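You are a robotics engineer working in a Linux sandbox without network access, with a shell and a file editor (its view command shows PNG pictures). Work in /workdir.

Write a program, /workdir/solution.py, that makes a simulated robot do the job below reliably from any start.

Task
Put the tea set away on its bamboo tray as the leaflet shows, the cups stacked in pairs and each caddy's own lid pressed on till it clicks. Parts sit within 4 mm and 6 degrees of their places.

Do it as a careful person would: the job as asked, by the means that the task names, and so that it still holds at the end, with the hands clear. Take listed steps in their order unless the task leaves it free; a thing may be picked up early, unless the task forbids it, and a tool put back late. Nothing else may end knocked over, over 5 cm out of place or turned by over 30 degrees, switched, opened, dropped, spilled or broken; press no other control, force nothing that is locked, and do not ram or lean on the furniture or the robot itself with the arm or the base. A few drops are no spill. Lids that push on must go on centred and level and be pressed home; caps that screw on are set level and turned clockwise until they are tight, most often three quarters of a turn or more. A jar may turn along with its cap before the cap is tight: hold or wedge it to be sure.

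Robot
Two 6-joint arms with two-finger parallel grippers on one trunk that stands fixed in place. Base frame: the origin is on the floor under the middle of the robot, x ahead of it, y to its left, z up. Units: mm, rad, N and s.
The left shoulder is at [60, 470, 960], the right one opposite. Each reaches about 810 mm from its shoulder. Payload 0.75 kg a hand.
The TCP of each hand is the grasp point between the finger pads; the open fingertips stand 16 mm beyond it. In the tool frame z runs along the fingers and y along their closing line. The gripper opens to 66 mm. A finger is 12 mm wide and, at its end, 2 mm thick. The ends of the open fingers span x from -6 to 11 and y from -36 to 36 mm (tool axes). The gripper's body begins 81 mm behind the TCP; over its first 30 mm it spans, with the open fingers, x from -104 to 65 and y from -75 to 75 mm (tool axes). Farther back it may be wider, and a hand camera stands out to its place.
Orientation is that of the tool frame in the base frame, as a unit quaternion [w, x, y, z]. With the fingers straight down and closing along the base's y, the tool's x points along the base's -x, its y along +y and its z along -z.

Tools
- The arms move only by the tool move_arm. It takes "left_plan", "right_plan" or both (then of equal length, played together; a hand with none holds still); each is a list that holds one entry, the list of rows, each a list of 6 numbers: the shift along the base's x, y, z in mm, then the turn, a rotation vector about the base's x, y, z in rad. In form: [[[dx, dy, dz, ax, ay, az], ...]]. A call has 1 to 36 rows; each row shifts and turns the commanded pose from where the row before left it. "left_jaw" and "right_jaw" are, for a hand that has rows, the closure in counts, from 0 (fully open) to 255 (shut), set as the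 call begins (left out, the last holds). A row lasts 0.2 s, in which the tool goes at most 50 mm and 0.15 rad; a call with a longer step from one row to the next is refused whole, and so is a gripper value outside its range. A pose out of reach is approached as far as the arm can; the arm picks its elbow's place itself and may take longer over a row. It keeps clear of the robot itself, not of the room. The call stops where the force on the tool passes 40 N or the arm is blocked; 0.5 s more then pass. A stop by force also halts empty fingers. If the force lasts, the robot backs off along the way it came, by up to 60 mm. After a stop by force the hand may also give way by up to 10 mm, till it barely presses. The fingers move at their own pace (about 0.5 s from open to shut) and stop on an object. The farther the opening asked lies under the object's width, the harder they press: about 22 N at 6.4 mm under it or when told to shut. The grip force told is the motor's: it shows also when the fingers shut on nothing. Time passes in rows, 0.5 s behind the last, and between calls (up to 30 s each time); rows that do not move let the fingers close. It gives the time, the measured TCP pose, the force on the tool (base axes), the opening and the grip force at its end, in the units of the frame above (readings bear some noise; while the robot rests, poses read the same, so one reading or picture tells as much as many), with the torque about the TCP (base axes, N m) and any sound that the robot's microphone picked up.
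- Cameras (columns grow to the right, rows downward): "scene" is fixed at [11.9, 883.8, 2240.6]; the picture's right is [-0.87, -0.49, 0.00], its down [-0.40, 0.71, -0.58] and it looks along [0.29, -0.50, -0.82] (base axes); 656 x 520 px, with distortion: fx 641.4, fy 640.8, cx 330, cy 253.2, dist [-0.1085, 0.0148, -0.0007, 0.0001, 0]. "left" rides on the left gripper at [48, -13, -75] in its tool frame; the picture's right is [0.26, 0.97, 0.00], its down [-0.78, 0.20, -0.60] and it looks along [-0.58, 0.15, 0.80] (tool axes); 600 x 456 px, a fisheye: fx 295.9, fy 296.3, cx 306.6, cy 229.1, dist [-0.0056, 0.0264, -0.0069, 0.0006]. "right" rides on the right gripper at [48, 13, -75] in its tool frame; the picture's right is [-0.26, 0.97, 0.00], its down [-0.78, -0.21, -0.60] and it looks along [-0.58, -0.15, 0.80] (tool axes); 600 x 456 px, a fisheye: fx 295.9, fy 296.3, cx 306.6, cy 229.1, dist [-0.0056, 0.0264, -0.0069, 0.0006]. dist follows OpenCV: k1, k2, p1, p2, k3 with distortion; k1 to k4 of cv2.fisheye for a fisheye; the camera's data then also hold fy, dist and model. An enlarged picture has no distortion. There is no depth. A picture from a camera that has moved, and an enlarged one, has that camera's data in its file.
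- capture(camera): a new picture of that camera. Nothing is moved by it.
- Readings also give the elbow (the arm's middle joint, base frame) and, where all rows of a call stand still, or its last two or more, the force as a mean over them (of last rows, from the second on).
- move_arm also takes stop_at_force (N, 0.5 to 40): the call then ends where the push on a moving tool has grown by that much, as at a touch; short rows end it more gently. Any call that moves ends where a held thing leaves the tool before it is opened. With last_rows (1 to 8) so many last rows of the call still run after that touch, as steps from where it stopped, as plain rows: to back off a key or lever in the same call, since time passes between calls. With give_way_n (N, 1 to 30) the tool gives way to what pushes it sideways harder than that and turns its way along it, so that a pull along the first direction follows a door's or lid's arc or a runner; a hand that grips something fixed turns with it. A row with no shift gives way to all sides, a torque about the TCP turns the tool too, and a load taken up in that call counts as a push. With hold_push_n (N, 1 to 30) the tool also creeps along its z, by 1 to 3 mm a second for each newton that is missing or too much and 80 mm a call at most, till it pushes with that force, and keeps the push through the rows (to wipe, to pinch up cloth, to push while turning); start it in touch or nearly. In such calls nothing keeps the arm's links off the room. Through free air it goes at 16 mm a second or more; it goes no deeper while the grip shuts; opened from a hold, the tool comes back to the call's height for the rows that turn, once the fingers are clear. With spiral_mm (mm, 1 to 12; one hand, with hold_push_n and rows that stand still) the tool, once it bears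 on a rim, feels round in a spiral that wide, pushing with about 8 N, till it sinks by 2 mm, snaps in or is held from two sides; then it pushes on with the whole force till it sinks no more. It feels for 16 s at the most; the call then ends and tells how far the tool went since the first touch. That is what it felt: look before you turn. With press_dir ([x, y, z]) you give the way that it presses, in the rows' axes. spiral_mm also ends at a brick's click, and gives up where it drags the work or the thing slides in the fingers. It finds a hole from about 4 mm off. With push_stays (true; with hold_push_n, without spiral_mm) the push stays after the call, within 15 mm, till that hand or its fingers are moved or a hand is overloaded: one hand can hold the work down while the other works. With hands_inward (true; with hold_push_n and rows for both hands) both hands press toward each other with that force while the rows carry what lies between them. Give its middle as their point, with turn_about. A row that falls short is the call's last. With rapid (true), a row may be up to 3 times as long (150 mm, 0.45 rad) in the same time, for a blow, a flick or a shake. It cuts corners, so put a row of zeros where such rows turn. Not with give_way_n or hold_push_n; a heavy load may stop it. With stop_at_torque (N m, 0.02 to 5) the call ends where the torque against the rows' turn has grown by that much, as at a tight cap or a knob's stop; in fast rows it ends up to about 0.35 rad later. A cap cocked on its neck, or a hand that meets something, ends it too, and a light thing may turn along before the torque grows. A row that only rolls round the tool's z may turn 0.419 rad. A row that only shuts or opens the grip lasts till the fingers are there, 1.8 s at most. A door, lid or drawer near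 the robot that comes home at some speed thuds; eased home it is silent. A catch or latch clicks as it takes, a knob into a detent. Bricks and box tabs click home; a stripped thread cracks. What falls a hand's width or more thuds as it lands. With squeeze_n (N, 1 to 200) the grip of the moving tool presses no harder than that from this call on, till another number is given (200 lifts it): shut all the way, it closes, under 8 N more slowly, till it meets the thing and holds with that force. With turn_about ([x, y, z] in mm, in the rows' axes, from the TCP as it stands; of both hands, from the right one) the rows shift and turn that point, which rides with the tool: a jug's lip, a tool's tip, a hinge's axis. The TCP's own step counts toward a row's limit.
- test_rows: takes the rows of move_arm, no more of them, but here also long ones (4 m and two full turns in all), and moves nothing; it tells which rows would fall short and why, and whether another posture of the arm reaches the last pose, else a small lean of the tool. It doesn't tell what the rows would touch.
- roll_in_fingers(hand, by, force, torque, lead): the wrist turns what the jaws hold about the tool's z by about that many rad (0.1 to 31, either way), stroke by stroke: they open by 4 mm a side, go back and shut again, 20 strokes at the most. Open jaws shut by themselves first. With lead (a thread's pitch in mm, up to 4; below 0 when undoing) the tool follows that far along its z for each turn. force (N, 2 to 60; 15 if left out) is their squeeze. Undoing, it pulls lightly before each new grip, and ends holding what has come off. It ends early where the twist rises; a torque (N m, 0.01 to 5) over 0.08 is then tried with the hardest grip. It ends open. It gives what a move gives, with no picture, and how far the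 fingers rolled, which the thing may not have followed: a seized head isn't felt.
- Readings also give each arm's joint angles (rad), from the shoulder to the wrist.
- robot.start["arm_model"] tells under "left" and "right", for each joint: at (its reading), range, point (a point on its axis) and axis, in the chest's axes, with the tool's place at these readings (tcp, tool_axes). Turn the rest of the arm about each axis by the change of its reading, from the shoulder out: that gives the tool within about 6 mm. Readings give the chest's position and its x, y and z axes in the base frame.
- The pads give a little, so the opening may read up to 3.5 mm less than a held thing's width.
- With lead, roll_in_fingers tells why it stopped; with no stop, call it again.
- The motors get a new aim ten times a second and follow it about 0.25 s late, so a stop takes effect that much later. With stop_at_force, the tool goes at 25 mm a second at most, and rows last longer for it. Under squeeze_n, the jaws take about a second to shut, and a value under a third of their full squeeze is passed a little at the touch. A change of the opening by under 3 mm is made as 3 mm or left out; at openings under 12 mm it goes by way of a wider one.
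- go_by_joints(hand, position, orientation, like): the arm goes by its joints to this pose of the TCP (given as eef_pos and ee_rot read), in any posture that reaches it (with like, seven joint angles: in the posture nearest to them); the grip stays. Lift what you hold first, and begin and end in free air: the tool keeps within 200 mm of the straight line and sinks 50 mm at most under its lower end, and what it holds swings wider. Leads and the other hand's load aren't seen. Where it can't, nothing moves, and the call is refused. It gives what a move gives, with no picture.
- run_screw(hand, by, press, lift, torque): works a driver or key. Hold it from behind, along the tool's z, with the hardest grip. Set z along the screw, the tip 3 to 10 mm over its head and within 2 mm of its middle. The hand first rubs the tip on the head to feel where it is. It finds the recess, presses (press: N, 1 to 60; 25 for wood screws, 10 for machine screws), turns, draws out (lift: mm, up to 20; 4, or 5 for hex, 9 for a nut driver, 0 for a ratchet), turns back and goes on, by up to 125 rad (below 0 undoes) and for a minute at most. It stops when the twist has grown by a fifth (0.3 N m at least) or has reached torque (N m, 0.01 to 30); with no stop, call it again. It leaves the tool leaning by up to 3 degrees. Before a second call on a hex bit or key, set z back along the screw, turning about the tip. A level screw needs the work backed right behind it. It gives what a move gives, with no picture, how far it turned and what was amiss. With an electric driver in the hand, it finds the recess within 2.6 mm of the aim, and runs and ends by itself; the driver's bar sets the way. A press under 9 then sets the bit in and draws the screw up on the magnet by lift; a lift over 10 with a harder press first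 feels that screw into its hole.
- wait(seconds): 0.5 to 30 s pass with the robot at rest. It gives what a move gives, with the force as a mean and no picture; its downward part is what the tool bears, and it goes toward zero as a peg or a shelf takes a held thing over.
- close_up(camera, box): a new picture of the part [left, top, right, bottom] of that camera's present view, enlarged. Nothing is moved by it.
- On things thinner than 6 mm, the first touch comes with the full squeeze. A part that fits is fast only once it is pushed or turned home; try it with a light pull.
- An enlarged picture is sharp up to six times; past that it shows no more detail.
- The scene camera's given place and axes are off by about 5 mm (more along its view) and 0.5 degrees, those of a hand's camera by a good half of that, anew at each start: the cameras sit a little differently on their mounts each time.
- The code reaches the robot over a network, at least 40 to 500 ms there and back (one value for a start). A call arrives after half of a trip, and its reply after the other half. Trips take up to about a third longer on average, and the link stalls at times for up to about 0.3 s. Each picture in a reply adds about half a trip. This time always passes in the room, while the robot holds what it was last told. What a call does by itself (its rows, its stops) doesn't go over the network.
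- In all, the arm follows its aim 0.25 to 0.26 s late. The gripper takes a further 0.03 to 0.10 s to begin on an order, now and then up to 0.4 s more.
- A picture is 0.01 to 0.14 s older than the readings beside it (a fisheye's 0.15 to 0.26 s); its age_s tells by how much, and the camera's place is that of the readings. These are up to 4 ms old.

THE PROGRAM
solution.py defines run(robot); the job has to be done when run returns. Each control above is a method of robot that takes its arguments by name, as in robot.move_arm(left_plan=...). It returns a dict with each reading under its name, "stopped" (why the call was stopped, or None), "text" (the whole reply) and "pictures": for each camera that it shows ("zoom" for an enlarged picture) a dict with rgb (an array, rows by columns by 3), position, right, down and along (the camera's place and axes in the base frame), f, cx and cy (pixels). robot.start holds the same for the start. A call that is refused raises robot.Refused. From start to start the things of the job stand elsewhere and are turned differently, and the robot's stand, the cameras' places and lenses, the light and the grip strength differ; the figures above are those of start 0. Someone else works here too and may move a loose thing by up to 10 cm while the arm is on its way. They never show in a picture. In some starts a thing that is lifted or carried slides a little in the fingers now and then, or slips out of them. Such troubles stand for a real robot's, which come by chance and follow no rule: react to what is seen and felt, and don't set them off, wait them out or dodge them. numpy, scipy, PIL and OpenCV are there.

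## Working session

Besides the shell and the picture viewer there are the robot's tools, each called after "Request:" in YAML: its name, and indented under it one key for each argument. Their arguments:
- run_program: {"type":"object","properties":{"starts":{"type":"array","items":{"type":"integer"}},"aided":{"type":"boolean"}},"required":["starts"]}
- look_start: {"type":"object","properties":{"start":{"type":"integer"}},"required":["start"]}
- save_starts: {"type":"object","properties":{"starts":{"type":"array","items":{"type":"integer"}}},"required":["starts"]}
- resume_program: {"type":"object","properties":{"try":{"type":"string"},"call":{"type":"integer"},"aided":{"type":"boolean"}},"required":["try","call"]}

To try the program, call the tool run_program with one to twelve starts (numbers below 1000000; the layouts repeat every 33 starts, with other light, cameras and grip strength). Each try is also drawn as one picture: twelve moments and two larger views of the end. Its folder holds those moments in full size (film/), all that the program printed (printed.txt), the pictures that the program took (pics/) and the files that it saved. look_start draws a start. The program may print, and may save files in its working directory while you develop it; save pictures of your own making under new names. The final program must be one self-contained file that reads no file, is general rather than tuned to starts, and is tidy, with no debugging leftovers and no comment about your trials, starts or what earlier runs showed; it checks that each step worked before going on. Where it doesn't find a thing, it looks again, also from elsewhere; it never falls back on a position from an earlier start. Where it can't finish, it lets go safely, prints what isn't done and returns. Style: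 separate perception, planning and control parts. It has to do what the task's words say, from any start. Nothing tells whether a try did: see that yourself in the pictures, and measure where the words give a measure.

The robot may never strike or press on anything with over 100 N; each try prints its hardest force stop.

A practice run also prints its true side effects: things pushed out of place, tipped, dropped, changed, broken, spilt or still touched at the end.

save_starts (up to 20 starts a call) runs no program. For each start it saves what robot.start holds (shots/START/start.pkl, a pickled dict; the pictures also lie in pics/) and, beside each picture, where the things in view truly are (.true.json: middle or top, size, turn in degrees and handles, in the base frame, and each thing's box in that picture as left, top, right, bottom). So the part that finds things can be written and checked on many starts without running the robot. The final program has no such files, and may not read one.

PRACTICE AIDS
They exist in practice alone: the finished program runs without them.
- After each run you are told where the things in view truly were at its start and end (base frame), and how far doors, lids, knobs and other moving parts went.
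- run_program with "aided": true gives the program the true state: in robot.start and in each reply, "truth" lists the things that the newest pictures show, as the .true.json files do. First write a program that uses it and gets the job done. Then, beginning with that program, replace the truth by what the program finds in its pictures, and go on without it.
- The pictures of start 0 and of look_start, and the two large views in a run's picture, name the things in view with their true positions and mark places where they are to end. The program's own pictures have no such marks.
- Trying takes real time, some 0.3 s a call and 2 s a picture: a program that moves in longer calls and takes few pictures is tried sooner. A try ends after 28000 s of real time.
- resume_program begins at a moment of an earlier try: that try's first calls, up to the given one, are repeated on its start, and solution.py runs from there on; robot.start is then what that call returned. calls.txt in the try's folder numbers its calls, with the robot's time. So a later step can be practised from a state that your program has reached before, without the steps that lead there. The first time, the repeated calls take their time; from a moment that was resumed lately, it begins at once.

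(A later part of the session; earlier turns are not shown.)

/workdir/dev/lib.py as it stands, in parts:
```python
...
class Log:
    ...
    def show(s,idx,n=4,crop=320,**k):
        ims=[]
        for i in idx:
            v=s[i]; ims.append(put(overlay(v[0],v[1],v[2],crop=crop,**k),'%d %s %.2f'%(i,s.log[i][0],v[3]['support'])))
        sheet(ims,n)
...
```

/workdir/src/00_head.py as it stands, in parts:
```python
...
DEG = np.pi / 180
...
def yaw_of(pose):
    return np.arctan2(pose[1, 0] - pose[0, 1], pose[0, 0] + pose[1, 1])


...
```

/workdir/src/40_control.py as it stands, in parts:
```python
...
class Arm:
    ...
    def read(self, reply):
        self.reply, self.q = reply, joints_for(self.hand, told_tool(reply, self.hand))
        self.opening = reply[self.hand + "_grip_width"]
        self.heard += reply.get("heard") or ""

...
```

```bash
cd /workdir; cut -c1-130 runs/021_start131/notes.txt; python dev/sum.py 021; grep -h " aim " runs/021_*/notes.txt | awk '{print $5}' | sort -n | head -8 | tr '\n' ' '; grep -h " home " runs/021_*/notes.txt | awk '{print $NF}' | sort -n | tail -12| tr '\n' ' '
```

```text
0 #58 stock 
1 #58 plan pot left lean 10 cost 9.9 goal [354.  -8. 740.]
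2 #60 locate sup 0.78 n 217 [0.2 0.2 -1.0 | 0.0 0.0 0.1] 0
3 #63 locate sup 0.74 n 256 [-0.0 -0.2 0.6 | 0.0 0.0 0.2] 0
4 #66 grasp [-0.1 -0.3 0.1 | -0.2 -0.1 0.1]
5 #67 closed 56.4 20.8
6 #69 in hand sup 0.67 n 330 [-0.1 0.5 0.8 | -0.2 0.2 0.0]
7 #71 spot 0
8 #71 in hand sup 0.77 n 331 [0.4 -0.1 -0.1 | -0.1 -0.3 -0.3]
9 #73 in hand sup 0.68 n 337 [0.0 0.1 -0.0 | 0.2 -0.0 0.1]
10 #74 lowered [-0.3 2.1 0.3 | 0.5 0.1 0.2]
11 #78 locate sup 0.74 n 240 [0.1 -0.7 -1.0 | 0.0 0.0 0.2] 0
12 #78 plan pot right lean 40 cost 5.9 goal [616. -23. 750.]
13 #81 locate sup 0.83 n 187 [0.6 -0.7 0.2 | 0.0 0.0 17.0] 0
14 #81 plan pot right lean 40 cost 5.8 goal [616. -23. 750.]
15 #83 locate sup 0.85 n 182 [-0.4 0.3 -0.3 | 0.0 0.0 -19.2] 0
16 #83 plan pot right lean 40 cost 5.9 goal [616. -23. 750.]
17 #85 locate sup 0.77 n 194 [0.6 -0.0 0.1 | 0.0 0.0 -18.2] 0
18 #85 plan pot right lean 40 cost 6.0 goal [616. -23. 750.]
19 #87 locate sup 0.76 n 194 [-0.4 -0.5 0.2 | 0.0 0.0 0.2] 0
20 #89 locate sup 0.70 n 265 [-0.4 0.7 0.9 | 0.0 0.0 0.5] 0
21 #91 grasp [0.4 0.3 0.6 | 0.2 0.1 -0.0]
22 #92 closed 57.2 20.7
23 #94 in hand sup 0.56 n 302 [1.2 -0.3 1.5 | 1.9 -0.6 -179.4]
24 #94 aside pot [356.  -8. 740.]
25 #96 in hand sup 0.51 n 311 [-1.8 0.3 -0.3 | 0.3 1.3 -0.9]
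26 #97 lowered [-0.4 -0.3 1.0 | -0.2 0.1 0.2]
27 #101 locate sup 0.73 n 226 [0.6 0.0 0.8 | 0.0 0.0 0.2] 0
28 #101 plan pot right lean 50 cost 9.0 goal [616. -23. 750.]
29 #104 locate sup 0.81 n 195 [-2.3 0.0 -1.4 | 0.0 0.0 20.4] 0
30 #104 plan pot right lean 0 cost 9.4 goal [354. -68. 740.]
31 #106 locate sup 0.76 n 217 [1.0 -0.7 -0.4 | 0.0 0.0 179.5] 0
32 #106 plan pot right lean 40 cost 5.9 goal [616. -23. 750.]
33 #108 locate sup 0.82 n 184 [1.3 0.3 0.2 | 0.0 0.0 16.0] 0
021_start122 
021_start123 2:locate pot sup0.00; 2:strange 549; 3:MISHAP the pot is not where it was; 59:slide pitcher [ 6  2  4  1 -1  0]; 60:ASIDE pitcher; 104:borne6 infuser 2.9; 299:3rd entry green lid
021_start124 72:borne6 infuser 2.9; 117:borne6 inner cup 2.5
021_start125 37:slide pitcher [-1  2 -3  0  0  0]; 83:borne6 infuser 6.5; 95:borne6 infuser 4.5; 103:3rd entry infuser; 107:borne6 infuser 4.2; 180:MISHAP stopped in row 4 (left hand): the held thing left ; 298:seat green lid [-0.8 -0.3  3.1] tilt 3
021_start126 40:in hand pitcher sup0.38
021_start127 242:3rd entry green lid
021_start128 94:slide pot lid [ 2 -2 -1 -2 -3  0]; 255:seat green lid [ 0.4 -1.   3.5] tilt 3; 286:seat red lid [0.6 0.2 4. ] tilt 11; 292:slide red lid [ 2  2 -4 -2  3 -1]
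021_start129 233:borne6 green caddy 0.1
021_start130 6:slide pot [ 1 -1  4  0  0  0]; 88:locate pot lid sup0.00; 89:MISHAP the pot lid is not where it was; 93:review pot lid False 0.27; 105:slide pot lid [ 0  0 -5  0  0  0]; 241:slide red caddy [-4 -2  0 -2  4  0]; 254:borne6 red caddy 3.7; 255:slide red caddy [ 1  3  0  3 -1  0]; 280:seated green lid sup0.38; 310:seat red lid [0.5 0.4 3.8] tilt 10
021_start131 23:slide pot [   1    0    1    2   -1 -178]; 24:ASIDE pot
021_start132 46:borne6 pitcher 1.3; 240:3rd entry red caddy
('enter', '') 140 mean 0.89 [0. 0. 1. 1. 1.]
('press', '') 38 mean 10.63 [ 6.  6. 10. 14. 18.]
('review', True) 66 mean 0.70 [0.51 0.56 0.71 0.83 0.86]
('review', False) 15 mean 0.05 [-0.08 -0.04  0.07  0.14  0.27]
-2.0 -2.0 -2.0 -1.9 -1.0 -0.8 -0.7 -0.6 2.1 2.4 2.6 2.7 2.9 3.0 3.0 3.0 3.1 3.4 3.4 3.7 
```

```bash
cd /workdir && python - <<'E'
exec(open('dev/lib.py').read())
L=Log('021_start131'); L.show([11,13,15,17,19,20,23,27,29,31,33,2],n=4,crop=360)
for i in [2,11,13,15,17,19,20,23,27,29,31,33]: print(i,round(yaw_of(L[i][1][0].pose)/DEG),end='; ')
E
```

```text
2 -175; 11 161; 13 178; 15 159; 17 141; 19 141; 20 142; 23 -38; 27 -36; 29 -15; 31 164; 33 -180; 
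```

View /workdir/view/a.png

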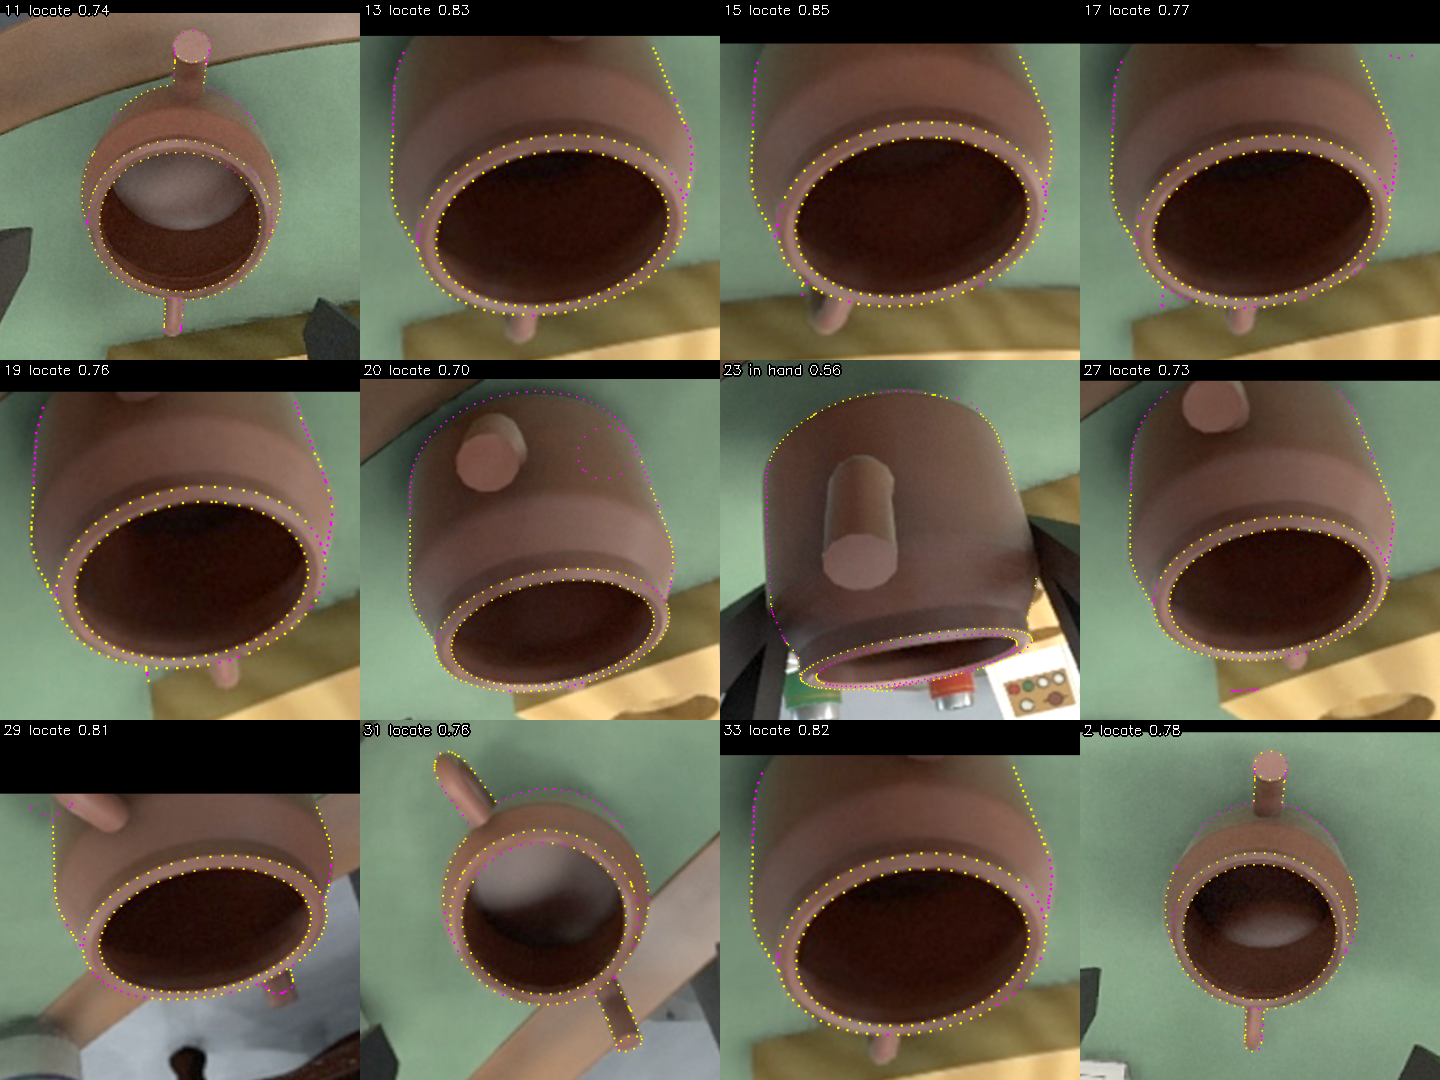

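```bash
cd /workdir && sed -n '272,312p' runs/021_start128/notes.txt | cut -c1-110 | grep -v -e ' tray ' -e ' aim '; echo; sed -n '296,335p' runs/021_start130/notes.txt | cut -c1-110 | grep -v -e ' tray ' -e ' aim '; echo;  sed -n '66,116p' runs/021_start125/notes.txt | cut -c1-110 | grep -v -e ' tray ' -e ' aim '
```

```text
271 #423 in hand sup 0.63 n 207 [-0.1 0.1 -0.0 | 0.3 0.5 -0.0]
273 #423 base sup 0.63 n 73 [-0.1  0.5  0. ]
275 #424 hover [0.9 0.3 0.8 | -0.1 -0.0 0.0]
276 #425 in hand sup 0.55 n 207 [-0.1 -0.0 0.0 | 0.0 0.2 -0.0]
278 #425 base sup 0.71 n 61 [0.  0.1 0. ]
280 #427 hover [-0.2 0.3 0.6 | -0.0 0.1 0.2]
281 #428 entered [0.7 0.8 -7.1 | 0.2 -0.1 -0.1]
282 #429 lowered [0.9 1.5 0.9 | 0.4 -0.2 -0.1]
283 #431 in hand sup 0.52 n 206 [-0.7 -0.4 0.6 | 1.7 -1.2 0.0]
284 #431 home [-0.0 0.7 1.7 | 2.1 -1.4 -0.0] 2.4
286 #434 seated sup 0.50 n 167 [0.6 0.2 4.0 | 2.2 -12.1 106.0] 10.6
287 #434 plan red lid right lean 0 cost 2.4 goal [ 450. -127.  800.]
288 #436 locate sup 0.49 n 134 [-0.9 -0.1 0.1 | -0.0 -1.6 0.1] 0
289 #439 locate sup 0.43 n 174 [-0.9 -0.0 -0.2 | -1.2 0.4 0.0] 0
290 #440 grasp [-0.4 -0.5 -0.6 | 0.0 0.1 -0.4]
291 #441 closed 44.8 32.5
292 #443 in hand sup 0.54 n 196 [1.7 2.1 -3.6 | -2.1 2.7 -0.7]
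293 #445 in hand sup 0.53 n 201 [0.8 -0.1 -1.1 | 4.3 -1.2 0.1]
295 #445 base sup 0.37 n 110 [-0.1 -0.   0. ]
297 #447 hover [-0.4 -0.4 -0.0 | 0.2 0.1 -0.1]
298 #448 in hand sup 0.49 n 198 [-0.2 0.2 0.3 | 1.0 0.7 0.0]
300 #448 base sup 0.67 n 48 [-0.3 -0.2  0. ]
302 #453 hover [0.6 -0.1 -0.7 | -0.1 0.0 -0.0]
303 #454 entered [0.6 -0.2 -6.1 | -0.1 0.2 0.0]
304 #455 lowered [-0.1 -0.3 1.3 | -0.1 0.2 -0.1]
305 #457 in hand sup 0.50 n 171 [-0.1 0.2 0.2 | 0.8 0.1 0.0]
306 #457 home [-0.7 -0.3 1.7 | 0.6 0.3 -0.0] 0.7
308 #460 seated sup 0.49 n 149 [-0.1 -0.5 0.7 | 0.1 -0.3 102.0] 0.3
310 #462 seated sup 0.69 n 153 [0.0 -0.6 0.5 | 0.0 -0.3 102.0] 0.3

295 #471 in hand sup 0.69 n 208 [-0.1 0.0 0.0 | 0.2 0.2 0.0]
297 #471 base sup 0.74 n 98 [0.  0.6 0. ]
299 #473 hover [-0.2 -0.9 -1.0 | -0.3 0.1 -0.2]
300 #474 in hand sup 0.58 n 208 [0.0 -0.1 -0.1 | -0.1 -0.0 -0.0]
302 #474 base sup 0.67 n 51 [0.1 0.1 0. ]
304 #475 hover [-0.1 -0.2 1.1 | -0.1 0.1 -0.2]
305 #476 entered [-0.1 0.7 -5.8 | -0.0 0.2 -0.1]
306 #477 lowered [-0.1 0.3 1.0 | -0.0 0.1 -0.0]
307 #479 in hand sup 0.59 n 205 [-1.1 -0.3 1.2 | -1.6 1.5 -0.0]
308 #479 home [-0.5 0.3 2.4 | -1.4 1.5 0.1] 2.0
310 #482 seated sup 0.53 n 169 [0.5 0.4 3.8 | 3.7 -12.5 132.8] 10.3
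311 #482 plan red lid right lean 0 cost 2.4 goal [ 462. -169.  800.]
312 #484 locate sup 0.53 n 136 [-0.6 0.6 -0.4 | -0.8 -0.8 -0.1] 0
313 #486 locate sup 0.45 n 169 [-0.4 -0.4 -1.1 | -1.0 2.5 -0.3] 0
314 #489 grasp [-1.1 -0.6 -1.0 | -0.0 0.1 -0.0]
315 #490 closed 44.5 32.9
316 #492 in hand sup 0.51 n 201 [1.1 1.4 -2.4 | 0.9 2.2 -0.1]
317 #494 in hand sup 0.60 n 204 [-0.1 0.1 0.2 | 1.5 0.4 0.0]
319 #494 base sup 0.65 n 124 [-1.5 -0.1  0. ]
321 #495 hover [0.8 0.6 0.3 | 0.2 -0.1 -0.1]
322 #496 in hand sup 0.55 n 205 [-1.0 0.0 0.8 | 0.4 1.6 -0.1]
324 #496 base sup 0.68 n 79 [-0.  0.  0.]
326 #498 hover [0.5 0.1 0.2 | 0.1 0.1 -0.0]
327 #499 entered [0.6 0.4 -2.1 | 0.2 -0.2 -0.0]
328 #501 in hand sup 0.68 n 205 [0.1 -0.0 -0.1 | -0.1 3.8 -0.4]
330 #501 base sup 0.63 n 91 [ 0.1 -0.1  0. ]
332 #506 hover [0.4 0.5 1.5 | 0.3 -0.3 -0.1]
333 #507 entered [0.6 0.2 -5.3 | 0.4 -0.4 0.2]
334 #508 lowered [-0.5 -0.7 0.7 | -0.1 -0.1 -0.0]

65 #160 locate sup 0.56 n 237 [-0.6 -0.1 -1.3 | 0.0 0.0 0.0] 0
66 #162 grasp [0.6 0.3 -0.6 | -0.1 -0.5 -0.1]
67 #163 closed 45.5 32.3
68 #165 in hand sup 0.57 n 249 [-0.5 1.3 2.2 | -0.0 0.2 -0.0]
69 #167 in hand sup 0.80 n 249 [-0.1 0.1 0.1 | 0.0 0.1 -0.0]
71 #167 base sup 0.60 n 174 [ 0.6  0.6 -0. ]
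73 #169 hover [-0.2 0.3 -0.2 | 0.1 -0.1 0.0]
74 #170 in hand sup 0.82 n 249 [0.0 0.0 0.0 | 0.0 -0.0 0.0]
76 #170 base sup 0.58 n 182 [ 0.1  0.  -0. ]
78 #173 hover [0.0 -0.5 0.1 | -0.1 -0.1 -0.1]
79 #174 entered [0.8 -0.0 -3.8 | -0.2 -0.3 -0.0]
80 #175 lowered [1.9 -0.9 6.4 | -0.5 -0.7 0.2]
81 #176 borne 2 [1.9 -1.0 6.4 | -0.5 -0.7 0.2]
82 #177 borne 4 [1.8 -1.0 6.4 | -0.6 -0.7 0.1]
83 #178 borne 6 [1.3 -0.4 6.5 | -0.3 -0.4 0.2]
84 #180 in hand sup 0.76 n 196 [0.3 -0.1 -0.1 | -0.0 -0.2 -0.0]
85 #180 home [0.6 -0.7 6.2 | -0.4 -0.7 0.2] 0.7
86 #182 in hand sup 0.82 n 249 [-0.3 0.1 0.1 | 0.0 0.2 0.0]
88 #182 base sup 0.54 n 186 [ 0.1  0.  -0. ]
90 #184 hover [0.2 -0.4 -0.0 | -0.1 -0.1 -0.3]
91 #185 entered [1.6 -0.1 -4.0 | -0.1 -0.3 0.1]
92 #186 lowered [1.6 -1.0 4.6 | -0.4 -0.4 0.1]
93 #187 borne 2 [1.8 -1.0 4.4 | -0.4 -0.6 0.1]
94 #188 borne 4 [1.8 -1.0 4.4 | -0.4 -0.6 0.1]
95 #189 borne 6 [1.6 -0.9 4.5 | -0.5 -0.7 0.1]
96 #191 in hand sup 0.76 n 198 [0.2 -0.1 -0.1 | -0.0 -0.2 0.0]
97 #191 home [1.7 -1.7 4.7 | -0.7 -0.9 -0.0] 1.1
98 #193 in hand sup 0.81 n 249 [-0.2 0.1 0.1 | 0.1 0.2 0.0]
100 #193 base sup 0.43 n 189 [ 0.4  0.4 -0. ]
102 #195 hover [0.5 0.1 0.9 | -0.0 -0.1 0.1]
103 #196 entered [0.1 -0.3 -4.8 | -0.3 -0.3 0.1]
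104 #197 lowered [1.3 -0.9 4.5 | -0.1 -0.4 -0.0]
105 #198 borne 2 [1.3 -0.9 4.4 | -0.1 -0.4 -0.0]
106 #199 borne 4 [1.2 -0.7 4.2 | -0.1 -0.4 -0.0]
107 #200 borne 6 [1.2 -0.7 4.2 | -0.1 -0.4 -0.0]
108 #202 in hand sup 0.76 n 194 [0.2 -0.1 -0.1 | -0.0 -0.1 -0.0]
109 #202 home [0.8 -0.8 4.2 | -0.1 -0.5 -0.1] 0.6
111 #205 seated sup 0.63 n 186 [0.3 -0.0 0.7 | 0.0 -0.3 36.0] 0.3
112 #205 plan pot lid left lean 30 cost 3.1 goal [576.  43. 803.]
113 #207 locate sup 0.56 n 141 [-0.3 -0.8 -4.5 | 0.0 0.0 -0.0] 0
114 #213 locate sup 0.66 n 173 [1.9 1.1 3.5 | 0.0 0.0 -0.0] 0
115 #216 grasp [0.6 -0.3 0.9 | 0.1 -0.3 0.2]
```

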